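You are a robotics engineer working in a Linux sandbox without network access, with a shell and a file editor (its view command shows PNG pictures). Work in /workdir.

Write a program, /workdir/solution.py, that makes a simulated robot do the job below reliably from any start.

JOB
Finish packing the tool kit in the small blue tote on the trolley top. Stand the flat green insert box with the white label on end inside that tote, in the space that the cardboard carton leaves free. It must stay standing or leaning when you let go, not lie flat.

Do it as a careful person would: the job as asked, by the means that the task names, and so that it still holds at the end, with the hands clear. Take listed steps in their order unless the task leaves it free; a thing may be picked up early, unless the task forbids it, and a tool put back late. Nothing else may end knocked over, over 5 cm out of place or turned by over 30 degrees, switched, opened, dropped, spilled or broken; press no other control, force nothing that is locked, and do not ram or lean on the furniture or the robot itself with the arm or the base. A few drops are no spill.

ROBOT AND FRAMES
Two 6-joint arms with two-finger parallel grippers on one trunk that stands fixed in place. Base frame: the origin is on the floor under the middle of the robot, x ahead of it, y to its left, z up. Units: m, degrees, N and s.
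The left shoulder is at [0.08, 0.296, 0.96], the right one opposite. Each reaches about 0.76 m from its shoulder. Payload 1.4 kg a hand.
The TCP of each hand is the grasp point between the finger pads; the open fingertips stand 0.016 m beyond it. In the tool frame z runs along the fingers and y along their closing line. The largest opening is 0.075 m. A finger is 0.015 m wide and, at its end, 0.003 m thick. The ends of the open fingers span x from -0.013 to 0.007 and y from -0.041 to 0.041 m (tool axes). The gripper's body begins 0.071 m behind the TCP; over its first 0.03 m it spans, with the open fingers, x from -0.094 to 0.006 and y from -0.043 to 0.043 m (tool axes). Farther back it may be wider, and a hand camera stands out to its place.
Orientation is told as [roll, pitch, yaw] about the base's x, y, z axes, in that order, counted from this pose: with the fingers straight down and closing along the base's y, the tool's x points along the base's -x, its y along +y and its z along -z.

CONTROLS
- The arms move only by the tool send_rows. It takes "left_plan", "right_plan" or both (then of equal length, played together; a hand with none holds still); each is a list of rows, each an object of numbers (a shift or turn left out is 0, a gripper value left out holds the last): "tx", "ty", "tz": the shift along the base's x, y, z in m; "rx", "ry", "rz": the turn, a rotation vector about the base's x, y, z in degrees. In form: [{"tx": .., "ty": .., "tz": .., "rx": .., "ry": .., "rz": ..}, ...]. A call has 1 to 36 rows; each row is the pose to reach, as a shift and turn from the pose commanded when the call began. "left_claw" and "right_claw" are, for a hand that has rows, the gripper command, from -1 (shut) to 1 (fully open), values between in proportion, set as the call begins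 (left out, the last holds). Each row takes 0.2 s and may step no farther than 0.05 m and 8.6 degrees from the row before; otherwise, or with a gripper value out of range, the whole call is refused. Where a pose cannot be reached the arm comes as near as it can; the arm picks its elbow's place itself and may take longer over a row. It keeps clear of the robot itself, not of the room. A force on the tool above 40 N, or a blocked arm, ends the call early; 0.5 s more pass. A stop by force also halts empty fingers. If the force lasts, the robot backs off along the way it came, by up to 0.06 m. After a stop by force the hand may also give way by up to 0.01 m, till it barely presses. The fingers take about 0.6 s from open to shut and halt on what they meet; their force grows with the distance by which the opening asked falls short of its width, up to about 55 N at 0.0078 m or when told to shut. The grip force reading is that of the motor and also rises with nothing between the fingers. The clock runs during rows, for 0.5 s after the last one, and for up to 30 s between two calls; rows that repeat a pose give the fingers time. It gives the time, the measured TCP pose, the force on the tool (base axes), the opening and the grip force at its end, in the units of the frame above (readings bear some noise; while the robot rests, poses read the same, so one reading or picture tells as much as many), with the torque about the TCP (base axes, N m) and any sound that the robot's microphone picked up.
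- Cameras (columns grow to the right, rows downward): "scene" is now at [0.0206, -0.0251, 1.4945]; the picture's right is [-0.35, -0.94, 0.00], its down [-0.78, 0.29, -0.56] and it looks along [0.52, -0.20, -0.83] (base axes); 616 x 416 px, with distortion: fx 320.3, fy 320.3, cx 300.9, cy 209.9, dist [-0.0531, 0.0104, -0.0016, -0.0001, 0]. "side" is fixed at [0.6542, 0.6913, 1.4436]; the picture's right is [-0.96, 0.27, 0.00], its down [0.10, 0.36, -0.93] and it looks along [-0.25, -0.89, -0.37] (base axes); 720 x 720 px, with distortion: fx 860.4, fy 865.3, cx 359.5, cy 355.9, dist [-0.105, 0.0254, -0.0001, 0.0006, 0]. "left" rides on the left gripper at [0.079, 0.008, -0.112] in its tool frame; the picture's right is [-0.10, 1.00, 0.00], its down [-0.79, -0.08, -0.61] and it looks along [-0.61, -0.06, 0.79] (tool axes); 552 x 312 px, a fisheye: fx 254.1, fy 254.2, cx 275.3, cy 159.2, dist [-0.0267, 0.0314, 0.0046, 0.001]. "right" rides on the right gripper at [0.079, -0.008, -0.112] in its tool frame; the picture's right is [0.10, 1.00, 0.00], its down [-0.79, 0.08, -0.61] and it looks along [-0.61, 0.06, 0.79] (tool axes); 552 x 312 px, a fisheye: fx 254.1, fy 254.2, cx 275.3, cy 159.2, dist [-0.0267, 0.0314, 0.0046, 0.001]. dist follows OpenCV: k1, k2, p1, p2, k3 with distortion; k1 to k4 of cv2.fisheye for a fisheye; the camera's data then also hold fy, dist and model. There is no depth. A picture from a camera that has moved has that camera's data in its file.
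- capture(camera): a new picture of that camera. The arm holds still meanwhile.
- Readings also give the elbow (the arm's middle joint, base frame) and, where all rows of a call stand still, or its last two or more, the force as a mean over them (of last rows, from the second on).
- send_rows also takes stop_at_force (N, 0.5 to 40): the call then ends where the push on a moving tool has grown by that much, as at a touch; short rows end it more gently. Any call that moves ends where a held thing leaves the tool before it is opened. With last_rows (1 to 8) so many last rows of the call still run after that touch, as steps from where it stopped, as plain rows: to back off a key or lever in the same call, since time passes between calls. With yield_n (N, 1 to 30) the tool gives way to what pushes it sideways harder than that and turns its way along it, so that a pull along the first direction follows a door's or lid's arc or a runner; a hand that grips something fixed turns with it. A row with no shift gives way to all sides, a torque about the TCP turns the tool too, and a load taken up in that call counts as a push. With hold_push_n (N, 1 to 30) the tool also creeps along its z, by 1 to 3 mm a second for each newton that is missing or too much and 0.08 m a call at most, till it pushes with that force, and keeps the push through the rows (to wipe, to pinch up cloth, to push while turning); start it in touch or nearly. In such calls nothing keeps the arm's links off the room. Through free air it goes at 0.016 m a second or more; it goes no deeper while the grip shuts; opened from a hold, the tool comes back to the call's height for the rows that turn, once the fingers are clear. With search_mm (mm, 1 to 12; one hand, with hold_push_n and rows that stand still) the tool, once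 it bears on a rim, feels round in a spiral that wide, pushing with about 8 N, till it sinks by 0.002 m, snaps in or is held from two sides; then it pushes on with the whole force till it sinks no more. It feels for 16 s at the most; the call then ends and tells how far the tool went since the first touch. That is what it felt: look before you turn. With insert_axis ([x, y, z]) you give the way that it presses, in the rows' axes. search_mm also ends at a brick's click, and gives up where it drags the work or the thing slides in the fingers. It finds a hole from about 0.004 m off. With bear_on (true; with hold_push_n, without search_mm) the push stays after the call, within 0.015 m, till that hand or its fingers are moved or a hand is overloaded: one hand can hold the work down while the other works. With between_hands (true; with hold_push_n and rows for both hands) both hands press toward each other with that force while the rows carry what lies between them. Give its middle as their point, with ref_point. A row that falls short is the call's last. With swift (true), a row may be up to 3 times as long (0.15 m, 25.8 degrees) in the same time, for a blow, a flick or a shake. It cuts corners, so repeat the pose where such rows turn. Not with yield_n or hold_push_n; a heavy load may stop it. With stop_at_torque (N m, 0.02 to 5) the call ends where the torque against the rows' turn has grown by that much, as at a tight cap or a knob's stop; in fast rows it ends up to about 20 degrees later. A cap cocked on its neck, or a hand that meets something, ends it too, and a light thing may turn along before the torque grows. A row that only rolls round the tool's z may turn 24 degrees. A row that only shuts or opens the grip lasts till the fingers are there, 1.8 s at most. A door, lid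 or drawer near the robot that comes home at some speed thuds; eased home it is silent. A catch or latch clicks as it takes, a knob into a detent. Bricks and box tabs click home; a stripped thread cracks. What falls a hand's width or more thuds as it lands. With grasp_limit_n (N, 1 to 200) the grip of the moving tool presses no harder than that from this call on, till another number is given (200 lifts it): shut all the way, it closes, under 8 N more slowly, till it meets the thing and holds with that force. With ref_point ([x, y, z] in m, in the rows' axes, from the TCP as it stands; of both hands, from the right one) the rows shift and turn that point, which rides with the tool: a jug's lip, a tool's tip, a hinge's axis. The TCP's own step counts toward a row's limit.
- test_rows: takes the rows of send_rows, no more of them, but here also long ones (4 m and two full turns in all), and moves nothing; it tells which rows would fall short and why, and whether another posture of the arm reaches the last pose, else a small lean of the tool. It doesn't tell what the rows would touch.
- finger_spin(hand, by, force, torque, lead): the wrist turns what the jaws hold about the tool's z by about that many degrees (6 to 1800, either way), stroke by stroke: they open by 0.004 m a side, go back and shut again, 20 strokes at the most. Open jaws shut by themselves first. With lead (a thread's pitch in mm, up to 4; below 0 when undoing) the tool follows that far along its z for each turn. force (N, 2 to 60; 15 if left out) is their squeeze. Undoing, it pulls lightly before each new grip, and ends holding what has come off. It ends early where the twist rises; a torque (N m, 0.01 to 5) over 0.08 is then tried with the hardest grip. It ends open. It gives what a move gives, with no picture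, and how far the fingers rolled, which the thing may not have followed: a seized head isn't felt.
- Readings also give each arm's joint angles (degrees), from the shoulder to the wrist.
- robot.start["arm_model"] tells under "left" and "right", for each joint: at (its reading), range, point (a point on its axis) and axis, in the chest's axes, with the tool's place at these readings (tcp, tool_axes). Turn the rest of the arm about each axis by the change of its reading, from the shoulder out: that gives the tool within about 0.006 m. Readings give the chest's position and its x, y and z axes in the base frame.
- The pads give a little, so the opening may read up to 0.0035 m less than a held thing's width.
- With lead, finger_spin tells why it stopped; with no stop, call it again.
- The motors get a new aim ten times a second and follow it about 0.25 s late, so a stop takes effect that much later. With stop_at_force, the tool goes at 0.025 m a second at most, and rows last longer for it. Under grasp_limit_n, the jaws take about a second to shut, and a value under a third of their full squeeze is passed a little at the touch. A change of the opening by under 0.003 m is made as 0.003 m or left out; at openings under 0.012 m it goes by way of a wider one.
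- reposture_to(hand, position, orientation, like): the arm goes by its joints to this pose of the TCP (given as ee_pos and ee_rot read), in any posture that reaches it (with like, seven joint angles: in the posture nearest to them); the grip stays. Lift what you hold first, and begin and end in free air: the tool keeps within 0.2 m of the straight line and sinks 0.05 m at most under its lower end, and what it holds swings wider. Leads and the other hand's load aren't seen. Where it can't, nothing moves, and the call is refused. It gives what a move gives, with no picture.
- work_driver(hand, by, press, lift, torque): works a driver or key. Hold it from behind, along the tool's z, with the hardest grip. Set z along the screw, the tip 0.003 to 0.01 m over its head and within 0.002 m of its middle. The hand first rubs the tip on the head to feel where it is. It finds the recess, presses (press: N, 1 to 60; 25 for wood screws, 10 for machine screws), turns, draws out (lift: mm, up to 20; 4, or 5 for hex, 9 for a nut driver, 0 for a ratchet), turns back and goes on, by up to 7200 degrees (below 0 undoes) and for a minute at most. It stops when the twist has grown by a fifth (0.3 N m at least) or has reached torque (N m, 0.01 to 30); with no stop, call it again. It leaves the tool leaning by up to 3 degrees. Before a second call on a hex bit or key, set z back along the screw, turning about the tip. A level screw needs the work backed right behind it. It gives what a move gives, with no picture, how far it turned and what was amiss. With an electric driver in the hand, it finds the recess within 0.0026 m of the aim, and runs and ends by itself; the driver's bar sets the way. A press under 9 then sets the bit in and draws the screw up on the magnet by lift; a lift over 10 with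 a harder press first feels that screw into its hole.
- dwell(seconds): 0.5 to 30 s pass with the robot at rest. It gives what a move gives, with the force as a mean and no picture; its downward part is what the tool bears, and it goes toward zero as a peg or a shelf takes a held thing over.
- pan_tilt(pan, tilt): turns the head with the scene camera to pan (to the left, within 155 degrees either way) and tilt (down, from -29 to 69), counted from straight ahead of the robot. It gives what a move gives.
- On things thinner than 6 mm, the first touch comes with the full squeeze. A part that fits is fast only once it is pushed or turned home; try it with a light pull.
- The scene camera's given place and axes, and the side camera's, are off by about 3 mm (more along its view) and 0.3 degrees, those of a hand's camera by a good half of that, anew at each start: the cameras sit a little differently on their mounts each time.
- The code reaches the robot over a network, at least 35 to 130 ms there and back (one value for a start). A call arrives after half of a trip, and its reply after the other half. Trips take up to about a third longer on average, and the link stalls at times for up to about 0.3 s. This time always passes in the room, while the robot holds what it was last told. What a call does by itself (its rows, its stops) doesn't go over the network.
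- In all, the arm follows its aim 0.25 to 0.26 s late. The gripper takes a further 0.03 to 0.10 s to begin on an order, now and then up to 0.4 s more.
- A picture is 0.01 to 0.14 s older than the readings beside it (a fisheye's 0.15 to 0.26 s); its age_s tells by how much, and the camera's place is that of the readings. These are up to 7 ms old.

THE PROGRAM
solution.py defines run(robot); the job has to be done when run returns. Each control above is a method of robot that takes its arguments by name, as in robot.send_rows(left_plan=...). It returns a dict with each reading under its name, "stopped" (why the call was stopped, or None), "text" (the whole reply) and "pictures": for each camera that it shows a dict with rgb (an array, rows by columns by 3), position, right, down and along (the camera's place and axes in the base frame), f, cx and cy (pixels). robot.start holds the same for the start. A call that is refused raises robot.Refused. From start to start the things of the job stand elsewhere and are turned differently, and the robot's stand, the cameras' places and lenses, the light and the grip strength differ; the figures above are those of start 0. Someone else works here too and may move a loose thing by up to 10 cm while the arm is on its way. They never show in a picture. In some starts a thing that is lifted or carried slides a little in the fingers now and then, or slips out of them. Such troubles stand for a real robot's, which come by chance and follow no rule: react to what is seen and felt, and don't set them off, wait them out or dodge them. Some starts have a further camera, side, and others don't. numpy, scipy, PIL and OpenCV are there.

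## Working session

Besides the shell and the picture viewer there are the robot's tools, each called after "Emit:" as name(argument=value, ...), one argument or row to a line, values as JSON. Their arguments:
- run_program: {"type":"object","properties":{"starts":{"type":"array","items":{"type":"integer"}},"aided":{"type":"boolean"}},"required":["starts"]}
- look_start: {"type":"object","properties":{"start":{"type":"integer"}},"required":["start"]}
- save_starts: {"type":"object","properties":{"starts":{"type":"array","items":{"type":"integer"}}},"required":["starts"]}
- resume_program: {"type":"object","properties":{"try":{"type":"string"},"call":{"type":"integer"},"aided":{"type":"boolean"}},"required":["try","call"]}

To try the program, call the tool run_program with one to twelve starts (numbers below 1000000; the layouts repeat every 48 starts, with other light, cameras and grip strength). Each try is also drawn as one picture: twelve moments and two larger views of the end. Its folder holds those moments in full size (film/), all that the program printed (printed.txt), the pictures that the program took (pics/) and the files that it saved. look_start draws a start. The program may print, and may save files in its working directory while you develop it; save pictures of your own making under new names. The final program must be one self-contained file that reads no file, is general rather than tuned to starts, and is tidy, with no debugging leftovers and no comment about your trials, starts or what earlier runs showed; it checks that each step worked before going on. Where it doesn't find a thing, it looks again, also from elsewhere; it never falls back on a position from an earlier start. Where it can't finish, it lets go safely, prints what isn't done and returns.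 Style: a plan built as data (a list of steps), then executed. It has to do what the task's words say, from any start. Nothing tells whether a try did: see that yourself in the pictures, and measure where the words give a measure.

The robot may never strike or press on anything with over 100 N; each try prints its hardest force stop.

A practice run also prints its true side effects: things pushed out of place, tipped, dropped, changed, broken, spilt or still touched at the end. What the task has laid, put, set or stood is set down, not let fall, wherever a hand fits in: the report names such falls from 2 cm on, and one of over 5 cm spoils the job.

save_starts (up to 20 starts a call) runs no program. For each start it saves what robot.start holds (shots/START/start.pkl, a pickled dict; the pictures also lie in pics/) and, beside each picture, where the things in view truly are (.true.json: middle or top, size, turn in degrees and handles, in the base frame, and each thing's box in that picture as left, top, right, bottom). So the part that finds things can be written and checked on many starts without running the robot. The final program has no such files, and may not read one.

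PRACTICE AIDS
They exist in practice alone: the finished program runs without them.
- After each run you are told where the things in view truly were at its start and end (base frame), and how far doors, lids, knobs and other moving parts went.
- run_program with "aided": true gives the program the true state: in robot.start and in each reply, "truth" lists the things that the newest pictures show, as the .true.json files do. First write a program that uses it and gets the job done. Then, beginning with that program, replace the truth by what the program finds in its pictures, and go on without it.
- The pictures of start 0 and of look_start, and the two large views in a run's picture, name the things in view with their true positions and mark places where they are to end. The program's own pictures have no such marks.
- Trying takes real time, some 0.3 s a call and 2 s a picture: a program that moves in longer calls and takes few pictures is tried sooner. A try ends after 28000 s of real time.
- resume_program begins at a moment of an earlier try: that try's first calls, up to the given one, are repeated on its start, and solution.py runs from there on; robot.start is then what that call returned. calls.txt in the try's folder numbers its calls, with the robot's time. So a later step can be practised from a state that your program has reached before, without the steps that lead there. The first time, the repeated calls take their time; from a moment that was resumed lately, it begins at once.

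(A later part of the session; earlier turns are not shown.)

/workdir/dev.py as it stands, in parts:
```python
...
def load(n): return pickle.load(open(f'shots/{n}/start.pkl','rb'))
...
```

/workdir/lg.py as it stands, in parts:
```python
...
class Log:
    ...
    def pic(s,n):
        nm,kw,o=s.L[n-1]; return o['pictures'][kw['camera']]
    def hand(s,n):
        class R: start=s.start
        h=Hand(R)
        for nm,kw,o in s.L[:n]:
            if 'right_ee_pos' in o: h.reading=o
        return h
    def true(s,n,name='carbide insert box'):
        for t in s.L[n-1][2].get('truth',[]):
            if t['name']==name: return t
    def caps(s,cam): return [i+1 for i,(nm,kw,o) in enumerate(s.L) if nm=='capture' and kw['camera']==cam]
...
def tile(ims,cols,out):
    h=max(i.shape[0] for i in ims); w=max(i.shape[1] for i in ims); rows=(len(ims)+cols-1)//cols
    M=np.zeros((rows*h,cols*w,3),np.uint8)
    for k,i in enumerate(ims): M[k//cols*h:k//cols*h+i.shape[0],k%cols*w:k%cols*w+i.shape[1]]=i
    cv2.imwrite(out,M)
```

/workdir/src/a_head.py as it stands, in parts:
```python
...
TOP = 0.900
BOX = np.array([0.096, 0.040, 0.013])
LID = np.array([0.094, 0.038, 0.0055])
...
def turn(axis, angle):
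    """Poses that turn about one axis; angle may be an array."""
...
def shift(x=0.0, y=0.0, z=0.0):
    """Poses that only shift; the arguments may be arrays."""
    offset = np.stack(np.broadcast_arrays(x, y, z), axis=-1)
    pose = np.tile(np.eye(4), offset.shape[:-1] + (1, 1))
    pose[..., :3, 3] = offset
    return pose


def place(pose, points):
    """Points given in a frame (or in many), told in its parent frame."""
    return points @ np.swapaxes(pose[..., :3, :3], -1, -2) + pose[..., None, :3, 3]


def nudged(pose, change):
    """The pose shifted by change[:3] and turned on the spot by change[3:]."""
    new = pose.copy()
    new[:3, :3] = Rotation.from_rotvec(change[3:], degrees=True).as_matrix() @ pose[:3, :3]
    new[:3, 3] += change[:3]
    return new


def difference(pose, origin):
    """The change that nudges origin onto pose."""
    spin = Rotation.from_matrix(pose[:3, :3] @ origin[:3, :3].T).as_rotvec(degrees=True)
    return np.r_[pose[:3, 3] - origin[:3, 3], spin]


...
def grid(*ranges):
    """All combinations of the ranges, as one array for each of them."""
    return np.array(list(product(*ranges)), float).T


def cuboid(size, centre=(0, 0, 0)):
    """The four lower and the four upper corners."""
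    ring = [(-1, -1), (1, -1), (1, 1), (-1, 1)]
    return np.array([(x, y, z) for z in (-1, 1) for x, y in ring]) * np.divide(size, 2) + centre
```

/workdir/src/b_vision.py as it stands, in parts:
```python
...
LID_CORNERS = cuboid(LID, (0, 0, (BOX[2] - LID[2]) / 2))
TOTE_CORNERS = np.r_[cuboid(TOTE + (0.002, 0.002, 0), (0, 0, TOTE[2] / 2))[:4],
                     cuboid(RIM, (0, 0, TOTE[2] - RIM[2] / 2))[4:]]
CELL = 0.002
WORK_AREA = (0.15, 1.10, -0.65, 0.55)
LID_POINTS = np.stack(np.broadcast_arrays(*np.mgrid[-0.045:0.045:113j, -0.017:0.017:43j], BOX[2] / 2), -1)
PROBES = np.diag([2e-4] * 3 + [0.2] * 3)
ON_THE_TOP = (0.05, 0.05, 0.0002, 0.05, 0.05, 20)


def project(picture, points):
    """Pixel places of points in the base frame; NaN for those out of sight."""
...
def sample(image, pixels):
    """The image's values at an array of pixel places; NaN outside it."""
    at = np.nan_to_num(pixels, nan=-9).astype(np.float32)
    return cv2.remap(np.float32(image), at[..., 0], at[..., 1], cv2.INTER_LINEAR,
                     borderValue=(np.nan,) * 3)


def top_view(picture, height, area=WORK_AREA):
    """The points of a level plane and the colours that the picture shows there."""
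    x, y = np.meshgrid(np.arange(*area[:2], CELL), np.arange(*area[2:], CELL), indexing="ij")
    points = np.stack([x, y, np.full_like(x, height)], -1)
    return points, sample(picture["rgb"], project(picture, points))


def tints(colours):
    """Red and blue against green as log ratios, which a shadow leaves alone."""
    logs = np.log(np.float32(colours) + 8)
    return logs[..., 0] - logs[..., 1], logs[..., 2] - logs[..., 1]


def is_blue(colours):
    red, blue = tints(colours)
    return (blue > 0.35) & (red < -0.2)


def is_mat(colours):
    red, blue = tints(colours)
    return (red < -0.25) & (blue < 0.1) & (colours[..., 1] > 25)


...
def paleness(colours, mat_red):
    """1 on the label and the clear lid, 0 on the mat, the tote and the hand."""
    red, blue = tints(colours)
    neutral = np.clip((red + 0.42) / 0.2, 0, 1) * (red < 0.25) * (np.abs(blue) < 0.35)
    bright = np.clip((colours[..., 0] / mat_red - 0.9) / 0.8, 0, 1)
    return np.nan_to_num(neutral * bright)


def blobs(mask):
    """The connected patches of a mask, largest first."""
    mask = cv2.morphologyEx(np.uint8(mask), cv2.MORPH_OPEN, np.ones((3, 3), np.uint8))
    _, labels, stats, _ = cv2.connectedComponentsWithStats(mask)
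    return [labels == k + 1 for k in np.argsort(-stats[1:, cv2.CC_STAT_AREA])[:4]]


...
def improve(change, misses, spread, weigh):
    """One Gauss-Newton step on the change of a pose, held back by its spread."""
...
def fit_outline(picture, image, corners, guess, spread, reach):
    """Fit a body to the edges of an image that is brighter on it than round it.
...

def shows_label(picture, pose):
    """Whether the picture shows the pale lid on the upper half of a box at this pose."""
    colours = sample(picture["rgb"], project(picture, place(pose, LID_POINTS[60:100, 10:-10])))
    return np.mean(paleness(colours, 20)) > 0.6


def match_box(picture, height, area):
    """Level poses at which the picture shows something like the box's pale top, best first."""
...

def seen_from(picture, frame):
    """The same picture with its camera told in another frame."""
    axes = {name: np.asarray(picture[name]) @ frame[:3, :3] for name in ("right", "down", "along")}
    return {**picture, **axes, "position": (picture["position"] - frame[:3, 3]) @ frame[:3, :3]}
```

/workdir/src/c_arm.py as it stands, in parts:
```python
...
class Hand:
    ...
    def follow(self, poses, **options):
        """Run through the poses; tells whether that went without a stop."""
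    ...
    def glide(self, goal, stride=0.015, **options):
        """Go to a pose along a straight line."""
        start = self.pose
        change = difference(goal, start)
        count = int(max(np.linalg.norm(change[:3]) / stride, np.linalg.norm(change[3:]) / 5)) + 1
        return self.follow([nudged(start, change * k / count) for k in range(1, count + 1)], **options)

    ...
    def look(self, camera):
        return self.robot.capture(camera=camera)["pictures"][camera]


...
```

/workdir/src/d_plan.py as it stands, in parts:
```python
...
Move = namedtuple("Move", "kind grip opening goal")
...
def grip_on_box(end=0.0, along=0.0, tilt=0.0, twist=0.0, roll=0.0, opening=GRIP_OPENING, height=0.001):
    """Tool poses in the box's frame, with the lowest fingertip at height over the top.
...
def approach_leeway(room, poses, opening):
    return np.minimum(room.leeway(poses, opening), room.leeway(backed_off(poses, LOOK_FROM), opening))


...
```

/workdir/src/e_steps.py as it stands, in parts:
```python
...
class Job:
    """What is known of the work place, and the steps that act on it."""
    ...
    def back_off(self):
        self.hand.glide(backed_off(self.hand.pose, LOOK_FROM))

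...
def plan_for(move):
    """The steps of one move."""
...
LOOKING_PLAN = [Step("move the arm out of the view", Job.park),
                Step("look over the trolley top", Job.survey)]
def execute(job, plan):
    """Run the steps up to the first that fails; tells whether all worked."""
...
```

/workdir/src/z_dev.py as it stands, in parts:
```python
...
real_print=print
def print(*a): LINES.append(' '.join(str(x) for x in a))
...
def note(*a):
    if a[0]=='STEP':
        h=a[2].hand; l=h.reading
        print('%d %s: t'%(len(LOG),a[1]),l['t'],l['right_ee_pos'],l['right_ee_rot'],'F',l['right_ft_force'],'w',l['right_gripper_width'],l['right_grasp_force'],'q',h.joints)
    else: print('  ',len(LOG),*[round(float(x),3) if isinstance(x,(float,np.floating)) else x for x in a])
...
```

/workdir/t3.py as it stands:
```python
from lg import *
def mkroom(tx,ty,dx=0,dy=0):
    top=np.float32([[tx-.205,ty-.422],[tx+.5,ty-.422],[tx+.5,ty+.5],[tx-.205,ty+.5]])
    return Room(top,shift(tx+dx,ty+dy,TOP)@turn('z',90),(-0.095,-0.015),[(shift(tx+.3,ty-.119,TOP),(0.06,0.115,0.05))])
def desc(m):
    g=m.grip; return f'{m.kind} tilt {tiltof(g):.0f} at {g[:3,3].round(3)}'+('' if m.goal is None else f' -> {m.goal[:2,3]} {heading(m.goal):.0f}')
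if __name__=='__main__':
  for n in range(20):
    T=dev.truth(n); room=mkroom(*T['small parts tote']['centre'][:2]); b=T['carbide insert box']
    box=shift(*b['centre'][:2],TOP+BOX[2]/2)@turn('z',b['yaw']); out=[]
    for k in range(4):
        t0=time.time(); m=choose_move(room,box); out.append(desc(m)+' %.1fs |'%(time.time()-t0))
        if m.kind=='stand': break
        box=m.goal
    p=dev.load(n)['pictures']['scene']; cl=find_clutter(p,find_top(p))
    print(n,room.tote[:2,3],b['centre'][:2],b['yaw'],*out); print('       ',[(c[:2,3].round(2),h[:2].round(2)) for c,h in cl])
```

```bash
cd /workdir && cat mkexp.py; cat src/z_tmp.py; head -20 src/z_exp.py; python t3.py 2>&1 | grep -v "^   "
```

```text
from lg import *
import os
lean,d=float(sys.argv[1]),float(sys.argv[2])
if not os.path.exists('exp0.npy'):
    L=Log('007_start0'); b=shift(0.4487,-0.2921+.0086,0.9065)@turn('z',119)
    p=L.pic(29); seen,sh=fit_box(p,b,(0.02,0.02,0.008,4,4,10),10); label=lid_view(p,seen)
    for n in (35,38): seen,k=track_label(L.pic(n),label,seen,(.006,.006,.006,1.5,1.5,3))
    g=np.linalg.inv(seen)@L.hand(38).pose
    held,k=track_label(seen_from(L.pic(49),L.hand(49).pose),label,np.linalg.inv(g),(0.012,0.002,0.008,2,15,2))
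    T,sh=fit_tote(L.pic(49),shift(.552,-.03,TOP)@turn('z',90),(0.012,0.012,0.012,5,5,5),45); print(k,sh)
    np.save('exp0.npy',np.array([np.linalg.inv(held),T]))
g,T=np.load('exp0.npy')
open('src/z_tmp.py','w').write(f'''
def run(robot):
    global FOOT_TO_WALL
    FOOT_TO_WALL={d}
    job=Job(robot); h=job.hand
    job.grip=np.array({g.tolist()}); job.tote=np.array({T.tolist()})
    job.room=Room(None,job.tote,None,[])
    job.stand=Stand(None,leaning_box(job.room,np.array([270.]),np.array([0.03]),np.array([{lean}]))[0])
    job.touch_down(); note('STEP','down',job)
    job.let_go(RELEASE_OPENING); job.draw_out(); h.look('side')
    for l in LINES: real_print(l)
''')
os.system('cat src/a_head.py src/b_vision.py src/c_arm.py src/d_plan.py src/e_steps.py src/z_tmp.py src/z_dev.py > solution.py')

def run(robot):
    global FOOT_TO_WALL
    FOOT_TO_WALL=0.028
    job=Job(robot); h=job.hand
    job.grip=np.array([[-0.9106069979488122, -0.020405236580070787, -0.41276933220233697, 0.03908479372650361], [-0.022673301922140877, 0.9997427493143747, 0.0005971375746891933, 0.00022952794026122482], [0.4126509622751403, 0.00990260134747422, -0.9108353977640274, 0.01364356660521156], [0.0, 0.0, 0.0, 1.0]]); job.tote=np.array([[-0.03089486661063032, -0.9982907212765355, -0.0496099085897749, 0.5528415439169594], [0.9993751544247297, -0.031704849936354, 0.015623802644071117, -0.03012027534755606], [-0.01716997191782705, -0.049096214759263616, 0.9986464608462062, 0.9138534650418509], [0.0, 0.0, 0.0, 1.0]])
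    job.room=Room(None,job.tote,None,[])
    job.stand=Stand(None,leaning_box(job.room,np.array([270.]),np.array([0.03]),np.array([8.0]))[0])
    job.touch_down(); note('STEP','down',job)
    job.let_go(RELEASE_OPENING); job.draw_out(); h.look('side')
    for l in LINES: real_print(l)
import pickle
LOG=[]
class Spy:
    def __init__(s,r): s.r=r; s.start=r.start; s.Refused=r.Refused
    def __getattr__(s,n):
        f=getattr(s.r,n)
        def g(**kw):
            o=f(**kw); LOG.append((n,kw,o)); return o
        return g
def thing(o,name='carbide insert box'):
    for t in o.get('truth',[]):
        if t['name']==name: return t
def show(h,tag):
    l=h.reading; print(tag,'t',l['t'],l['right_ee_pos'],l['right_ee_rot'],'F',l['right_ft_force'],'w',l['right_gripper_width'],l['right_grasp_force'],'q',h.joints,(l['stopped'] or '')[:90])
def tell(tag):
    t=thing(LOG[-1][2]); print('   TRUE',tag,t and (t['centre'],t['yaw'],t['tilt'],t['foot_top_z']))
PARK=np.array([-6,-28,85,75,90,0.])
def run(robot):
    robot=Spy(robot)
    try: go(robot)
0 [ 0.55  -0.031] [0.477, -0.297] 14.0 carry tilt -10 at [-0.003  0.     0.011] -> [ 0.42 -0.22] 75 0.6s | stand tilt -19 at [-0.036  0.     0.013] 0.3s |
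1 [ 0.5   -0.081] [0.607, -0.263] 176.0 carry tilt 30 at [0.008 0.001 0.012] -> [ 0.37  -0.295] 120 0.6s | stand tilt 19 at [0.036 0.    0.013] 0.3s |
2 [ 0.6   -0.031] [0.585, -0.386] 178.0 carry tilt 30 at [ 0.008 -0.     0.012] -> [ 0.47 -0.27] 120 0.3s | stand tilt 16 at [0.035 0.    0.012] 0.2s |
3 [ 0.5   -0.031] [0.488, -0.259] 130.0 carry tilt 20 at [ 0.005 -0.     0.012] -> [ 0.395 -0.295] 120 0.6s | stand tilt 19 at [0.036 0.    0.013] 0.3s |
4 [ 0.5   -0.081] [0.48, -0.365] 34.0 carry tilt -20 at [-0.005  0.     0.012] -> [ 0.37  -0.295] 60 0.6s | stand tilt -19 at [-0.036  0.     0.013] 0.3s |
5 [ 0.55  -0.031] [0.626, -0.259] -104.0 carry tilt 37 at [ 0.009 -0.005  0.015] -> [ 0.42 -0.22] -105 0.5s | stand tilt 19 at [0.036 0.    0.013] 0.3s |
6 [ 0.55  -0.031] [0.593, -0.221] 143.0 carry tilt 38 at [-0.008  0.004  0.011] -> [ 0.42  -0.195] 135 0.5s | stand tilt 19 at [0.036 0.    0.013] 0.3s |
7 [ 0.6   -0.081] [0.482, -0.243] 155.0 carry tilt 40 at [ 0.01  -0.     0.011] -> [ 0.47 -0.27] 120 0.4s | stand tilt 19 at [0.036 0.    0.013] 0.2s |
8 [ 0.55  -0.081] [0.666, -0.35] 37.0 carry tilt -38 at [-0.043  0.004  0.011] -> [ 0.445 -0.32 ] 60 0.5s | stand tilt -16 at [-0.035  0.     0.012] 0.3s |
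9 [ 0.55  -0.031] [0.6, -0.366] 48.0 carry tilt -38 at [0.023 0.004 0.011] -> [ 0.42 -0.22] 75 0.5s | stand tilt -19 at [-0.036  0.     0.013] 0.2s |
10 [ 0.55  -0.081] [0.46, -0.315] -62.0 stand tilt -19 at [-0.036  0.     0.013] 0.2s |
11 [ 0.5   -0.031] [0.528, -0.18] -178.0 rake tilt 43 at [-0.061  0.004  0.015] -> [ 0.3981 -0.1845] -178 0.6s | carry tilt 40 at [ 0.028 -0.     0.011] -> [ 0.37 -0.22] 135 0.5s | stand tilt 19 at [0.036 0.    0.013] 0.3s |
12 [ 0.5   -0.031] [0.597, -0.222] -129.0 carry tilt 40 at [ 0.01  -0.     0.011] -> [ 0.42 -0.22] -105 0.5s | stand tilt 19 at [0.036 0.    0.013] 0.3s |
13 [ 0.55  -0.081] [0.499, -0.389] -121.0 carry tilt 19 at [ 0.005 -0.002  0.012] -> [ 0.445 -0.32 ] -120 0.5s | stand tilt 16 at [0.035 0.    0.012] 0.3s |
14 [ 0.55  -0.031] [0.549, -0.353] 14.0 carry tilt -20 at [-0.005  0.     0.012] -> [ 0.42 -0.22] 75 0.5s | stand tilt -19 at [-0.036  0.     0.013] 0.3s |
15 [ 0.6   -0.031] [0.504, -0.27] -42.0 carry tilt -20 at [-0.005  0.     0.012] -> [ 0.47 -0.27] -60 0.3s | stand tilt -16 at [-0.035  0.     0.012] 0.2s |
16 [ 0.5   -0.081] [0.473, -0.294] -90.0 carry tilt 10 at [ 0.003 -0.002  0.015] -> [ 0.37  -0.295] -120 0.7s | stand tilt 19 at [0.036 0.    0.013] 0.3s |
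17 [ 0.55  -0.031] [0.668, -0.201] 115.0 rake tilt 8 at [ 0.002 -0.029  0.016] -> [ 0.5502 -0.2559] 115 0.6s | carry tilt 28 at [0.008 0.003 0.012] -> [ 0.42  -0.295] 120 0.5s | stand tilt 19 at [0.036 0.    0.013] 0.2s |
18 [ 0.55  -0.081] [0.467, -0.277] 131.0 carry tilt 20 at [ 0.005 -0.     0.012] -> [ 0.42  -0.295] 120 0.4s | stand tilt 19 at [0.036 0.    0.013] 0.2s |
19 [ 0.6   -0.081] [0.575, -0.402] 131.0 carry tilt 30 at [ 0.008 -0.     0.012] -> [ 0.495 -0.395] 105 0.3s | stand tilt 19 at [0.036 0.    0.013] 0.2s |
```

```bash
cd /workdir && cat > src/z_tmp.py <<'EOF'

def run(robot):
    job=Job(robot); h=job.hand
    for mode in ('pos','hold'):
        execute(job,LOOKING_PLAN)
        op=0.02
        end,tilt=grid((0,180),(-20,-30,-35))
        grips=grip_on_box(end,0,tilt,0,0,op,0.013+0.004)
        lw=approach_leeway(job.room,job.box@grips,op)
        if lw.max()<0.005:
            end,tilt=grid((90,270),(-20,-30,-35)); grips=grip_on_box(end,0,tilt,0,0,op,0.017); lw=approach_leeway(job.room,job.box@grips,op)
        m=Move('drag',grips[np.argmax(lw)],op,None)
        if not execute(job,plan_for(m)[:3]): continue
        if mode=='pos':
            for dz in (0.007,):
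                h.glide(shift(z=-dz)@h.pose,0.004); note('STEP','pressed',job); h.look('right')
            h.glide(shift(-0.03,0,-0.004)@h.pose,0.006); note('STEP','dragged',job); h.look('right')
        else:
            h.follow([h.pose]*5,hold_push_n=5); note('STEP','pressed',job); h.look('right')
            h.glide(shift(-0.03,0.0,0)@h.pose,0.006,hold_push_n=5); note('STEP','dragged',job); h.look('right')
        job.back_off(); h.look('right')
    for l in LINES: real_print(l[:170])
EOF
cat src/a_head.py src/b_vision.py src/c_arm.py src/d_plan.py src/e_steps.py src/z_tmp.py src/z_dev.py > solution.py
```

```text
(no output)
```

Emit:
run_program(
  starts=[5],
  aided=true,
)

```text
start 5: the program ran to its end; ended at 48 s after 47 calls; force stops 0; side effects: none; picture: runs/012_start5/film.png
truly, at the start (base frame, m): carbide insert box middle [0.626, -0.259, 0.906], turned -104.0 degrees; small parts tote middle [0.55, -0.031, 0.95], turned -90.0 degrees; circlips carton middle [0.55, -0.086, 0.925], turned -90.0 degrees; hand tap middle [0.429, -0.148, 0.526], turned 60.0 degrees; flange nut middle [0.43, 0.135, 0.528], turned -90.0 degrees; ring gauge middle [0.45, 0.335, 0.528], turned -90.0 degrees; steel bush middle [0.5, -0.255, 0.54], turned -90.0 degrees; hand tap middle [0.498, 0.203, 0.524], turned 40.0 degrees
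truly, at the end (base frame, m): carbide insert box middle [0.587, -0.263, 0.906], turned -116.0 degrees; small parts tote middle [0.55, -0.031, 0.95], turned -90.0 degrees; circlips carton middle [0.55, -0.086, 0.925], turned -90.0 degrees; twist drill middle [0.856, -0.185, 0.94], turned -104.0 degrees; gauge case middle [0.85, -0.15, 0.917], turned -90.0 degrees; flange nut middle [0.43, 0.135, 0.528], turned -90.0 degrees; ring gauge middle [0.45, 0.335, 0.528], turned -90.0 degrees; hand tap middle [0.498, 0.203, 0.524], turned 40.0 degrees; steel bush middle [0.5, -0.255, 0.54], turned -90.0 degrees
52.1  53.5 101.9  17.4]
   10 miss 0.955 [0.001  0.0066 0.0236] [ 0.0098 -0.0025  0.0082  1.16    3.9139 -0.7102]
   13 miss 0.944 [0.0009 0.002  0.0026] [ 0.009  -0.0015  0.0068  0.8856  3.1798 -0.3366]
   15 miss 0.805 [0.0014 0.0003 0.0003] [ 0.0092 -0.0008  0.0067  0.7834  3.2138 -0.3328]
15 bring the fingers down: t 16.7 [0.6258, -0.2592, 0.941] [0.2, -31.6, -14.1] F [-9.7, -1.5, -3.2] w 0.02 0.2 q [  5.8  55.7  34.1  60.1 100.1  17.1]
16 pressed: t 18.0 [0.6271, -0.2593, 0.9369] [0.2, -31.7, -14.1] F [11.9, 0.8, 5.8] w 0.02 0.1 q [  5.8  55.8  34.9  59.1 100.1  17.1]
18 dragged: t 19.9 [0.6076, -0.2589, 0.9365] [1.0, -33.8, -14.8] F [9.5, 0.2, 3.6] w 0.02 0.0 q [  6.1  44.2  56.8  46.7 100.5  17.6]
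      [19 right] ('box', [0.613, -0.261, 0.906], -111.0, 0, [0.9, 0.913]) ('tote', [0.55, -0.031], -90.0)
      [21 right] ('box', [0.608, -0.261, 0.906], -113.0, 0, [0.9, 0.913]) ('tote', [0.55, -0.031], -90.0)
22 move the arm out of the view: t 25.7 [0.2797, -0.3216, 1.195] [0.5, -49.5, -6.5] F [1.0, 1.9, 2.8] w 0.02 0.1 q [ -5.5 -27.1  82.2  75.4  90.3   0.7]
24 look over the trolley top: t 25.7 [0.2797, -0.3216, 1.195] [0.5, -49.5, -6.5] F [1.0, 1.9, 2.8] w 0.02 0.1 q [ -5.5 -27.1  82.2  75.4  90.3   0.7]
25 go over the box: t 31.4 [0.5815, -0.2536, 0.9836] [0.4, -34.5, -24.9] F [-11.6, -2.3, -4.3] w 0.02 0.1 q [  8.5  39.8  53.3  56.9 107.8  28.5]
   26 sight 0.969 [ 0.0096 -0.0004  0.0077  1.8499  3.4584  1.2027]
26 find it with the hand's camera: t 31.4 [0.5815, -0.2536, 0.9836] [0.4, -34.5, -24.9] F [-11.6, -2.3, -4.3] w 0.02 0.1 q [  8.5  39.8  53.3  56.9 107.8  28.5]
   30 miss 0.96 [0.0011 0.0073 0.0201] [ 0.0096 -0.0018  0.0074  1.8153  3.3222  1.1681]
   36 miss 0.944 [0.0007 0.0016 0.0081] [ 0.0083 -0.0014  0.0065  1.4862  2.9695  1.2394]
   41 miss 0.801 [0.0032 0.0012 0.0014] [0.0081 0.0017 0.0072 1.0935 2.2593 1.6203]
41 bring the fingers down: t 42.7 [0.6068, -0.261, 0.9404] [0.1, -31.7, -24.0] F [-2.6, -0.7, -2.5] w 0.02 0.1 q [  6.7  49.4  45.6  57.  105.5  26.8]
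42 pressed: t 44.5 [0.6128, -0.263, 0.94] [0.7, -32.6, -24.5] F [-13.6, -1.7, -3.8] w 0.02 0.1 q [  6.5  50.   44.9  56.  105.5  26.8]
44 dragged: t 46.5 [0.605, -0.2638, 0.9368] [2.8, -35.7, -25.7] F [7.9, 0.6, 2.6] w 0.0198 0.1 q [  6.5  42.2  60.6  44.6 105.6  26.7]
      [45 right] ('box', [0.603, -0.262, 0.906], -114.0, 0, [0.9, 0.913]) ('tote', [0.55, -0.031], -90.0)
      [47 right] ('box', [0.587, -0.263, 0.906], -116.0, 0, [0.9, 0.913]) ('tote', [0.55, -0.031], -90.0)
```

```bash
cd /workdir && cat > t9.py <<'EOF'
from lg import *
L=Log('011_start7'); print(L.caps('scene'),L.caps('right'),L.caps('side'))
ims=[]
for n in (50,54,57,60): ims.append(dev.big(L.pic(n),1))
p=L.pic(L.caps('scene')[-3]); ims.append(cv2.resize(dev.big(p,1)[100:256,200:476],None,fx=2,fy=2,interpolation=cv2.INTER_CUBIC))
L=Log('011_start2')
for n in (153,157,159): ims.append(dev.big(L.pic(n),1))
tile(ims,2,'pics/m.png')
EOF
python t9.py
```

```text
[4, 29, 41, 48, 59, 66] [6, 9, 13, 17, 20, 31, 33, 36, 39, 42, 50, 52, 54, 57, 60] [43, 61]
```

View /workdir/pics/m.png

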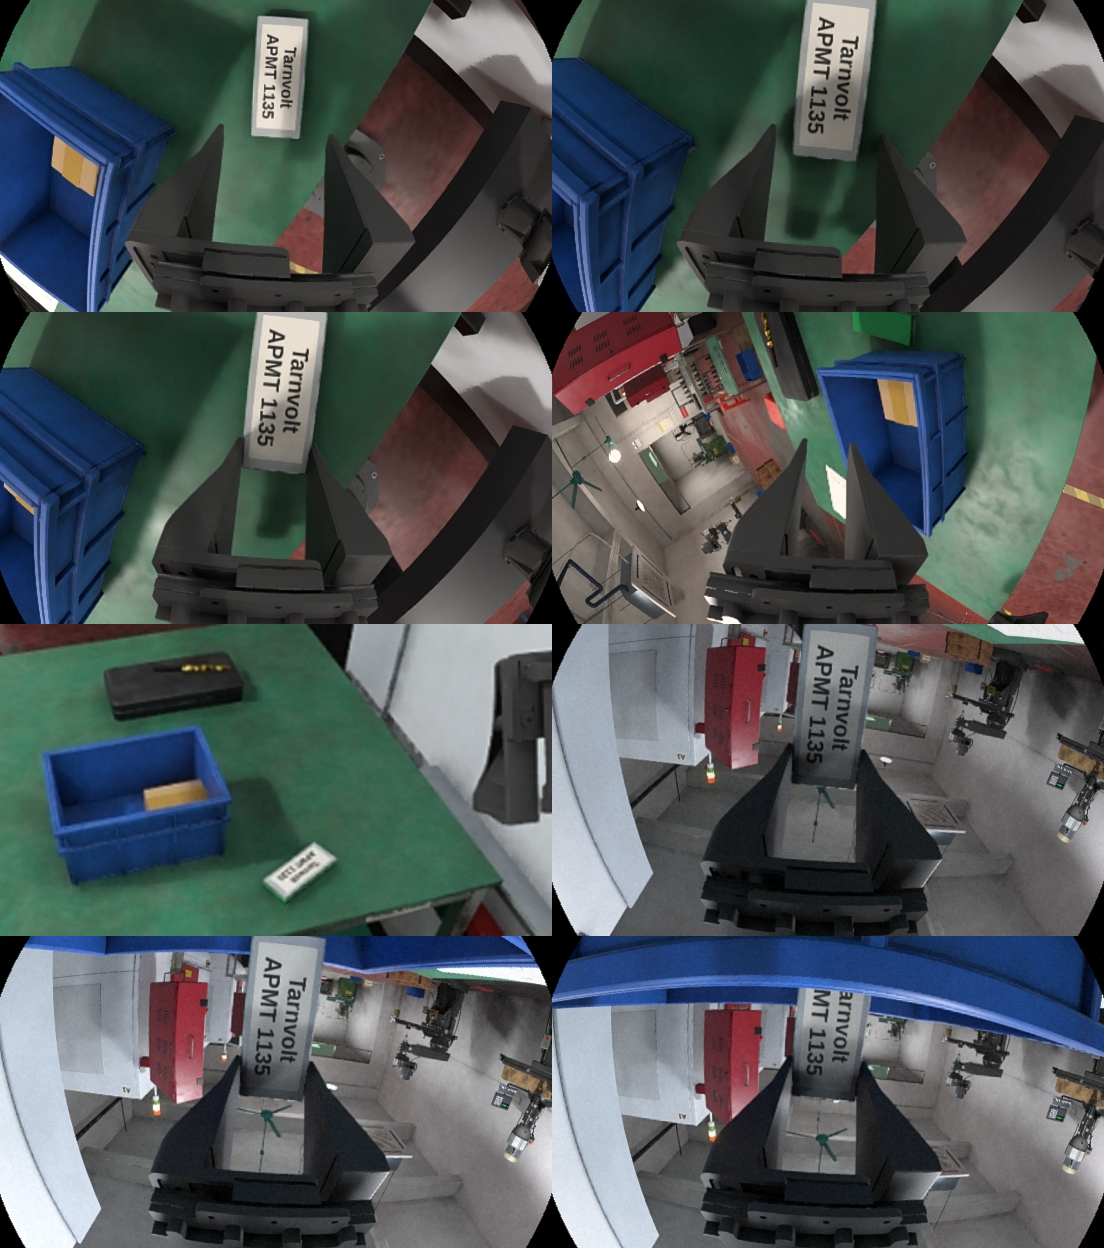

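```bash
cd /workdir && cat > t9.py <<'EOF'
from lg import *
for n in range(20):
    P=dev.load(n)['pictures']; out=[]
    for cam in ('scene','side','right','left'):
        if cam not in P: out.append(' '*26); continue
        pts,c=top_view(P[cam],TOP,(0.42,0.9,-0.42,0.3)); c=cv2.blur(c,(3,3)); m=is_mat(c)
        if m.sum()<300: out.append(' '*26); continue
        r,b=tints(c); out.append('%s %5.2f %5.2f %5.2f |'%(cam[:2],*np.percentile(r[m],[1,50]),np.median(b[m])))
    print(n,*out)
L=Log('011_start7'); ims=[]
for n in (59,60,61,66):
    p=L.pic(n); b=shift(.634,-.222,.9065)@turn('z',-17)
    c=sample(p['rgb'],project(p,place(b,LID_POINTS))); r,bl=tints(c); print(n,np.nanmedian(c,(0,1)),np.nanpercentile(r,[10,50,90]),np.nanmedian(bl))
    pts,c=top_view(p,TOP+.013,(0.45,0.8,-0.42,0.0)); r,bl=tints(c)
    ims.append(cv2.resize(np.uint8(np.nan_to_num(c))[::-1,::-1,::-1],None,fx=1.5,fy=1.5)); 
    ims.append(cv2.resize(cv2.cvtColor(np.uint8(np.nan_to_num(np.clip((-r-.3)/.7,0,1))*255)[::-1,::-1],cv2.COLOR_GRAY2BGR),None,fx=1.5,fy=1.5))
tile(ims,4,'pics/m.png')
EOF
python t9.py
```

```text
0 sc -0.69 -0.53 -0.20 | si -0.71 -0.51 -0.18 | ri -0.57 -0.37 -0.17 | le -0.67 -0.52 -0.14 |
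1 sc -0.66 -0.49 -0.23 | si -0.69 -0.46 -0.19 | ri -0.52 -0.37 -0.17 | le -0.74 -0.55 -0.21 |
2 sc -0.66 -0.50 -0.18 | si -0.68 -0.47 -0.16 | ri -0.56 -0.37 -0.11 | le -0.66 -0.49 -0.17 |
3 sc -0.70 -0.53 -0.19 | si -0.69 -0.46 -0.20 |                            le -0.69 -0.50 -0.21 |
4 sc -0.69 -0.50 -0.20 | si -0.62 -0.40 -0.18 | ri -0.69 -0.40 -0.16 | le -0.67 -0.46 -0.21 |
5 sc -0.68 -0.51 -0.18 | si -0.69 -0.46 -0.15 | ri -0.61 -0.40 -0.10 | le -0.70 -0.51 -0.09 |
6 sc -0.65 -0.49 -0.23 | si -0.64 -0.44 -0.23 | ri -0.57 -0.35 -0.20 | le -0.68 -0.52 -0.14 |
7 sc -0.63 -0.47 -0.23 | si -0.68 -0.44 -0.23 | ri -0.53 -0.30 -0.19 | le -0.74 -0.53 -0.11 |
8 sc -0.67 -0.51 -0.20 | si -0.67 -0.49 -0.18 | ri -0.55 -0.36 -0.13 | le -0.66 -0.51 -0.19 |
9 sc -0.67 -0.50 -0.20 | si -0.68 -0.45 -0.20 | ri -0.59 -0.41 -0.11 | le -0.66 -0.54 -0.11 |
10 sc -0.68 -0.51 -0.23 | si -0.67 -0.45 -0.23 | ri -0.59 -0.36 -0.18 | le -0.68 -0.56 -0.16 |
11 sc -0.62 -0.47 -0.23 | si -0.65 -0.43 -0.22 |                            le -0.66 -0.48 -0.24 |
12 sc -0.69 -0.52 -0.15 | si -0.70 -0.49 -0.13 |                            le -0.68 -0.48 -0.17 |
13 sc -0.69 -0.53 -0.21 | si -0.72 -0.49 -0.18 | ri -0.98 -0.41 -0.17 | le -0.69 -0.55 -0.12 |
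14 sc -0.69 -0.53 -0.19 | si -0.75 -0.53 -0.17 | ri -0.98 -0.40 -0.12 | le -0.68 -0.53 -0.14 |
15 sc -0.69 -0.52 -0.21 | si -0.66 -0.47 -0.23 | ri -0.55 -0.38 -0.18 | le -0.68 -0.53 -0.21 |
16 sc -0.67 -0.49 -0.21 | si -0.75 -0.49 -0.15 | ri -0.54 -0.40 -0.14 | le -0.69 -0.49 -0.19 |
17 sc -0.67 -0.51 -0.20 | si -0.64 -0.40 -0.18 | ri -0.58 -0.35 -0.14 | le -0.68 -0.54 -0.16 |
18 sc -0.67 -0.50 -0.22 | si -0.79 -0.47 -0.20 | ri -0.54 -0.33 -0.18 | le -0.70 -0.57 -0.13 |
19 sc -0.66 -0.49 -0.24 | si -0.65 -0.43 -0.27 | ri -0.62 -0.42 -0.17 | le -0.73 -0.53 -0.18 |
59 [23.7305 82.1289 59.1875] [-1.1252 -0.9569 -0.4184] -0.27518654
60 [26.9829 83.9619 46.3125] [-1.0536 -0.9664 -0.3748] -0.5218754
61 [28.5391 99.8906 56.5439] [-1.2686 -1.1464 -0.9188] -0.5243492
66 [22.9824 83.3027 62.0625] [-1.1541 -1.0221 -0.4155] -0.28179455
```

View /workdir/pics/m.png

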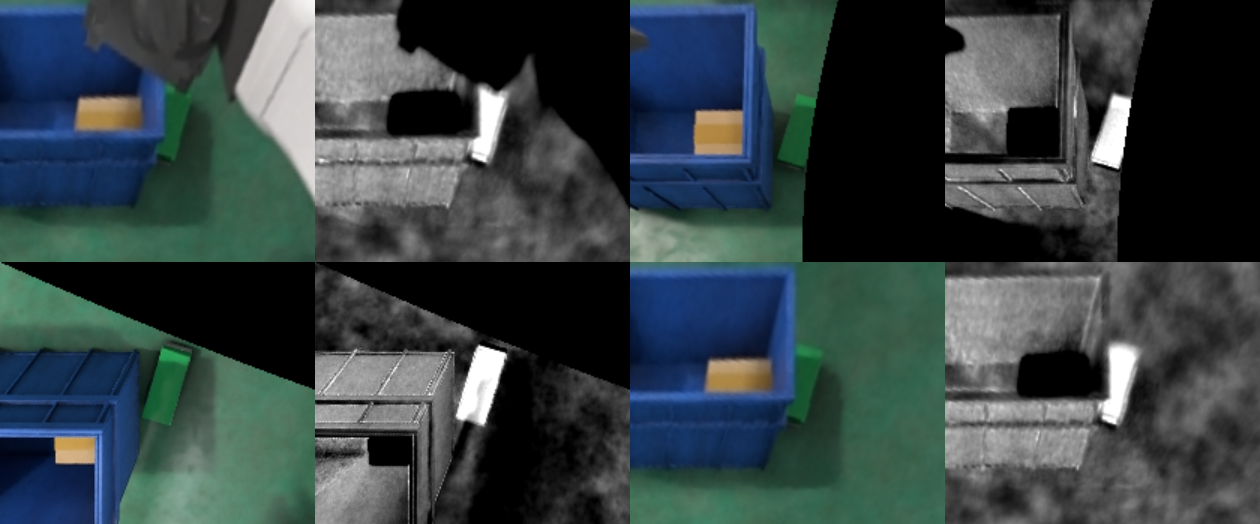

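```bash
cd /workdir && cp -r src src_v1 && python - <<'EOF'
s=open('src/b_vision.py').read()
a=s.index('def shows_label'); b=s.index('def seen_from')
new='''def match_box(picture, height, area, label_up):
    """Level poses at which the picture shows something like the box's upper face, best first."""
    points, colours = top_view(picture, height + BOX[2], area)
    mat = is_mat(colours)
    like = np.float32(likeness(colours, label_up, max(np.median(colours[mat, 0]), 35) if mat.any() else 35))
    unknown = np.float32(is_blue(colours))
    steps = np.arange(-34, 35) * CELL
    cells = np.stack(np.meshgrid(steps, steps, indexing="ij"), -1)
    yaws, scores = range(0, 180, 6), []
    for yaw in yaws:
        beyond = (np.abs(cells @ turn("z", yaw)[:2, :2]) - LID[:2] / 2).max(-1)
        core, ring = (np.float32(part / part.sum()) for part in (beyond < -0.002, abs(beyond - 0.008) < 0.004))
        scores.append(cv2.filter2D(like, -1, core - ring) / np.maximum(1 - 0.8 * cv2.filter2D(unknown, -1, core), 0.5))
    best = np.max(scores, 0)
    while best.max() > 0.45:
        at = np.unravel_index(np.argmax(best), best.shape)
        yield shift(*points[at][:2], height + BOX[2] / 2) @ turn("z", yaws[np.argmax([s[at] for s in scores])])
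        best[np.linalg.norm(points - points[at], axis=-1) < 0.05] = 0


def fit_box(picture, guess, label_up, spread, reach):
    """The box's pose near a guess and the share of the outline of its upper part that was found."""
    rgb = picture["rgb"]
    image, corners = (rgb[..., ::2].min(-1), LID_CORNERS) if label_up else (50 * greenness(rgb), BASE_CORNERS)
    return fit_outline(picture, image, corners, guess, spread, reach)


def face_view(picture, pose, label_up, margin=(0, 0)):
    """The upper face of a box at this pose, straightened: its label, or else its green against the rest."""
    rows, columns = np.add((56, 21) if label_up else (70, 33), margin)
    x, y = np.mgrid[-rows:rows + 1, -columns:columns + 1] * FINE_CELL
    colours = sample(picture["rgb"], project(picture, place(pose, np.stack([x, y, 0 * x + BOX[2] / 2], -1))))
    view = np.log(colours[..., 1] + 8) if label_up else greenness(colours) + 0 * colours[..., 1]
    return np.where(is_blue(colours) & label_up, np.nan, view)


def detail(view, blur):
    """The detail of a view at one scale, free of light and shade."""
    known = np.isfinite(view)
    fine, coarse = (cv2.GaussianBlur(np.nan_to_num(view), (0, 0), width)
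                    / (cv2.GaussianBlur(np.float32(known), (0, 0), width) + 1e-6) for width in (blur, 3 * blur))
    rest = np.where(known, fine - coarse, np.nan)
    return rest / np.sqrt(np.nansum(rest ** 2) / (known.sum() + 1) + 1e-6)


def track_face(picture, face, guesses, spread):
    """The box's pose at which an earlier view of its face fits the picture, and how well it fits.

    The search begins round each of the guesses, of which the first is the likeliest.
    """
    margin, starts = np.array([35, 12]), []
    for guess in guesses:
        wide = face_view(picture, guess, face.label_up, margin)
        scores = cv2.matchTemplate(*(np.float32(np.nan_to_num(detail(view, 2))) for view in (wide, face.view)),
                                   cv2.TM_CCORR_NORMED)
        offset = np.unravel_index(np.argmax(scores), scores.shape) - margin
        starts.append((scores.max(), guess @ shift(*offset * FINE_CELL)))
    change = difference(max(starts, key=lambda start: start[0])[1], guesses[0])
    for blur in (3, 1.5):
        model = detail(face.view, blur)

        def misses(trial):
            return (model - detail(face_view(picture, nudged(guesses[0], trial), face.label_up), blur)).ravel()

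        for _ in range(8):
            change = improve(change, misses, spread, lambda miss: 0.2 / blur ** 2 / (1 + (2 * miss) ** 2))
    miss = misses(change)
    miss = miss[np.isfinite(miss)]
    return nudged(guesses[0], change), 1 - np.mean(miss ** 2) / 2 if len(miss) > 0.35 * face.view.size else 0


'''
s=s[:a]+new+s[b:]
s=s.replace('''LID_POINTS = np.stack(np.broadcast_arrays(*np.mgrid[-0.045:0.045:113j, -0.017:0.017:43j], BOX[2] / 2), -1)
''','')
s=s.replace('''CELL = 0.002
''','''CELL, FINE_CELL = 0.002, 0.0008
''')
s=s.replace('''TOTE_CORNERS = np.r_''','''BASE_CORNERS = cuboid(BOX - (0, 0, LID[2]), (0, 0, LID[2] / 2))
TOTE_CORNERS = np.r_''')
s=s.replace('''ON_THE_TOP = (0.05, 0.05, 0.0002, 0.05, 0.05, 20)
''','''ON_THE_TOP = (0.05, 0.05, 0.0002, 0.05, 0.05, 20)

Face = namedtuple("Face", "label_up view")
''')
s=s.replace('''def blobs(mask):''','''def greenness(colours):
    """1 on the box's own vivid green, 0 on the duller mat and on all else."""
    red, blue = tints(colours)
    return np.nan_to_num(np.clip((-0.65 - red) / 0.25, 0, 1) * (blue < 0.1))


def likeness(colours, label_up, mat_red=20):
    return paleness(colours, mat_red) if label_up else greenness(colours)


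def blobs(mask):''')
open('src/b_vision.py','w').write(s)
EOF
cat > t10.py <<'EOF'
from lg import *
import re
S=(0.02,0.02,0.008,4,4,10); AG=(0.006,0.006,0.006,1.5,1.5,3); IF=(0.012,0.002,0.008,2,15,2)
for run in sys.argv[1:]:
    L=Log(run); print(run)
    for line in open(f'runs/{run}/notes.txt'):
        m=re.match(r'\s+(\d+) (sight|miss|held) (\S+)',line)
        if not m: continue
        n,kind,old=int(m[1]),m[2],m[3]
        if kind=='held' and n==last: continue
        last=n; p=L.pic(n); h=L.hand(n); t0=time.time()
        if kind=='sight':
            t=L.true(n)
            if t is None: continue
            b=shift(*t['centre'])@turn('z',t['yaw']); x,y,z=b[:3,3]
            gs=[b]+list(match_box(p,TOP,(x-.12,x+.12,y-.12,y+.12),True))
            seen,sh=max((fit_box(p,g,True,S,10) for g in gs),key=lambda f:f[1])
            face=Face(True,face_view(p,seen,True)); print(n,'sight %.2f'%sh,end=' | ')
        elif kind=='miss':
            seen,k=track_face(p,face,[seen],AG); g=np.linalg.inv(seen)@h.pose; print('%s>%.2f'%(old,k),end=' ')
        else:
            held,k=track_face(seen_from(p,h.pose),face,turn('y',np.array([0,-15,15,-30,30]))@np.linalg.inv(g),IF)
            print('\n    ',n,'held %s>%.2f'%(old,k),(difference(held,np.linalg.inv(g))*([1e3]*3+[1]*3)).round(1),h.opening,'%.1fs'%(time.time()-t0),end='')
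            if k>0.6: g=np.linalg.inv(held)
        if kind=='held': print(end=' ')
    print()
EOF
python t10.py 011_start5 011_start6 011_start2 | cut -c1-190 | head -70
```

```text
011_start5
6 sight 1.00 | 0.542>0.98 21 sight 0.98 | 0.971>0.98 0.966>0.98 
     32 held 0.005>0.31 [ 15.6   5.1 -16.8   2.2  16.6   0.9] 0.0398 0.1s 45 sight 1.00 | 0.98>0.99 0.978>0.99 
     55 held 0.976>0.98 [ 0.5  0.9 -0.2 -0.  -0.5 -0.4] 0.0396 0.1s 68 sight 1.00 | 0.982>0.99 0.973>0.98 
     77 held 0.974>0.98 [-3.5  1.7 -1.7 -0.3 -0.2  0.6] 0.0396 0.1s 90 sight 1.00 | 0.979>0.99 0.977>0.99 
     101 held 0.979>0.99 [ 0.1  0.1 -0.7  0.4 -0.3 -0.6] 0.0396 0.1s 115 sight 1.00 | 0.98>0.99 0.975>0.98 
     123 held 0.973>0.98 [-0.9  1.2 -0.4  0.1 -0.4 -0.1] 0.0396 0.1s 137 sight 1.00 | 0.977>0.98 0.976>0.99 
     146 held 0.978>0.99 [-1.4  1.8 -1.1  0.4 -0.  -0.3] 0.0396 0.1s 159 sight 1.00 | 0.979>0.99 0.977>0.99 
     170 held 0.972>0.98 [-0.5  2.1 -1.   0.5 -0.1 -0.7] 0.0396 0.1s 184 sight 1.00 | 0.975>0.98 0.975>0.99 
     195 held 0.977>0.98 [-0.9  1.6 -1.1  0.5 -0.3 -0.4] 0.0396 0.1s 209 sight 1.00 | 0.975>0.98 0.975>0.99 
     220 held 0.973>0.98 [-0.6  2.3 -1.1  0.4 -0.4 -0.4] 0.0396 0.1s 234 sight 1.00 | 0.976>0.99 0.975>0.99 
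     245 held 0.975>0.99 [-0.   1.2 -0.1  0.5 -0.1 -0.7] 0.0396 0.1s 259 sight 1.00 | 0.981>0.99 0.977>0.99 
     270 held 0.974>0.98 [-0.1  1.2 -0.1  0.4 -0.1 -0.6] 0.0396 0.1s 
011_start6
6 sight 1.00 | 0.049>0.04 18 sight 1.00 | 0.943>0.93 0.848>0.87 
     29 held 0.383>0.85 [-2.5  2.2 -0.6  0.3 -0.6  0.1] 0.0393 0.1s 43 sight 1.00 | 0.926>0.93 0.876>0.88 
     54 held 0.847>0.86 [-0.1 -1.1  0.8 -0.1 -0.2  0.2] 0.0393 0.1s 64 sight 1.00 | 0.972>0.96 0.973>0.96 
     76 held 0.969>0.96 [-0.5  1.3  0.5  0.4  0.9 -1. ] 0.0396 0.1s 87 sight 1.00 | 0.973>0.96 0.971>0.96 
     94 held 0.967>0.95 [ 0.3 -0.7 -2.7 -0.1  0.7 -0.5] 0.0396 0.1s 
     96 held 0.405>0.96 [ 7.2 -0.1  7.5 -0.1 -4.5 -0.1] 0.0394 0.1s 110 sight 1.00 | 0.972>0.96 0.97>0.97 
     119 held 0.965>0.95 [ 0.7  0.8  0.3  0.4  0.9 -0.5] 0.0393 0.1s 
     121 held 0.972>0.96 [ 1.  -0.1  2.7 -0.5 -2.8  0.5] 0.0393 0.1s 
     125 held 0.97>0.96 [-0.2  0.3 -0.3 -0.1 -0.1 -0.1] 0.0393 0.1s 
     128 held 0.971>0.96 [ 0.  -0.3 -0.3 -0.1 -1.   0. ] 0.0393 0.1s 
011_start2
6 sight 1.00 | -0.079>0.16 18 sight 1.00 | 0.934>0.95 0.727>0.80 
     27 held 0.775>0.84 [-1.3  1.6  0.8  0.5 -0.3  0.3] 0.0391 0.1s 37 sight 1.00 | 0.975>0.97 0.976>0.97 
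     48 held 0.971>0.96 [ 0.1 -1.4 -0.8 -0.4  0.   0.1] 0.0394 0.1s 
     50 held 0.965>0.94 [-0.6  0.8  0.8 -0.2 -0.2  0. ] 0.0394 0.1s 
     57 held 0.963>0.94 [-0.4 -0.8  0.4  0.2  0.8  0.1] 0.0394 0.1s 
     60 held 0.514>0.87 [ 1.5  1.  -2.1  0.   4.7 -0.2] 0.0394 0.1s 74 sight 1.00 | 0.972>0.97 0.975>0.97 
     81 held 0.971>0.96 [-0.8  0.  -0.1 -0.2  0.2  0.4] 0.0394 0.1s 
     83 held 0.963>0.94 [-0.3  0.9  0.3 -0.2  0.2 -0. ] 0.0394 0.1s 
     87 held 0.961>0.93 [ 0.2 -0.2  0.3  0.   0.3 -0. ] 0.0394 0.1s 
     89 held 0.642>0.89 [ 0.6  0.3 -2.9 -0.3  4.4 -0.1] 0.0394 0.1s 104 sight 1.00 | 0.971>0.96 0.976>0.97 0.973>0.97 
     121 held 0.969>0.95 [-0.3 -2.8 -0.6 -0.3  0.4 -1. ] 0.0396 0.1s 
     123 held 0.962>0.93 [-0.7  1.   0.4  0.  -0.1  0. ] 0.0396 0.1s 
     127 held 0.962>0.93 [ 0.3 -0.1 -0.2 -0.1 -0.1  0. ] 0.0396 0.1s 
     130 held 0.489>0.84 [-1.2  0.7  0.5  0.1  2.1  0.4] 0.0396 0.1s 144 sight 1.00 | 0.972>0.96 0.974>0.97 
     151 held 0.972>0.96 [-1.  -0.5 -0.2 -0.3 -0.5  0.4] 0.0396 0.1s 
     153 held 0.966>0.95 [0.  1.  0.7 0.2 0.3 0.1] 0.0396 0.1s 
     157 held 0.968>0.95 [-0.2 -0.1 -0.1  0.3  0.1  0.1] 0.0396 0.1s 
     159 held 0.79>0.91 [ 1.3 -0.5 -0.3 -0.3  1.4  0. ] 0.0396 0.1s 
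```

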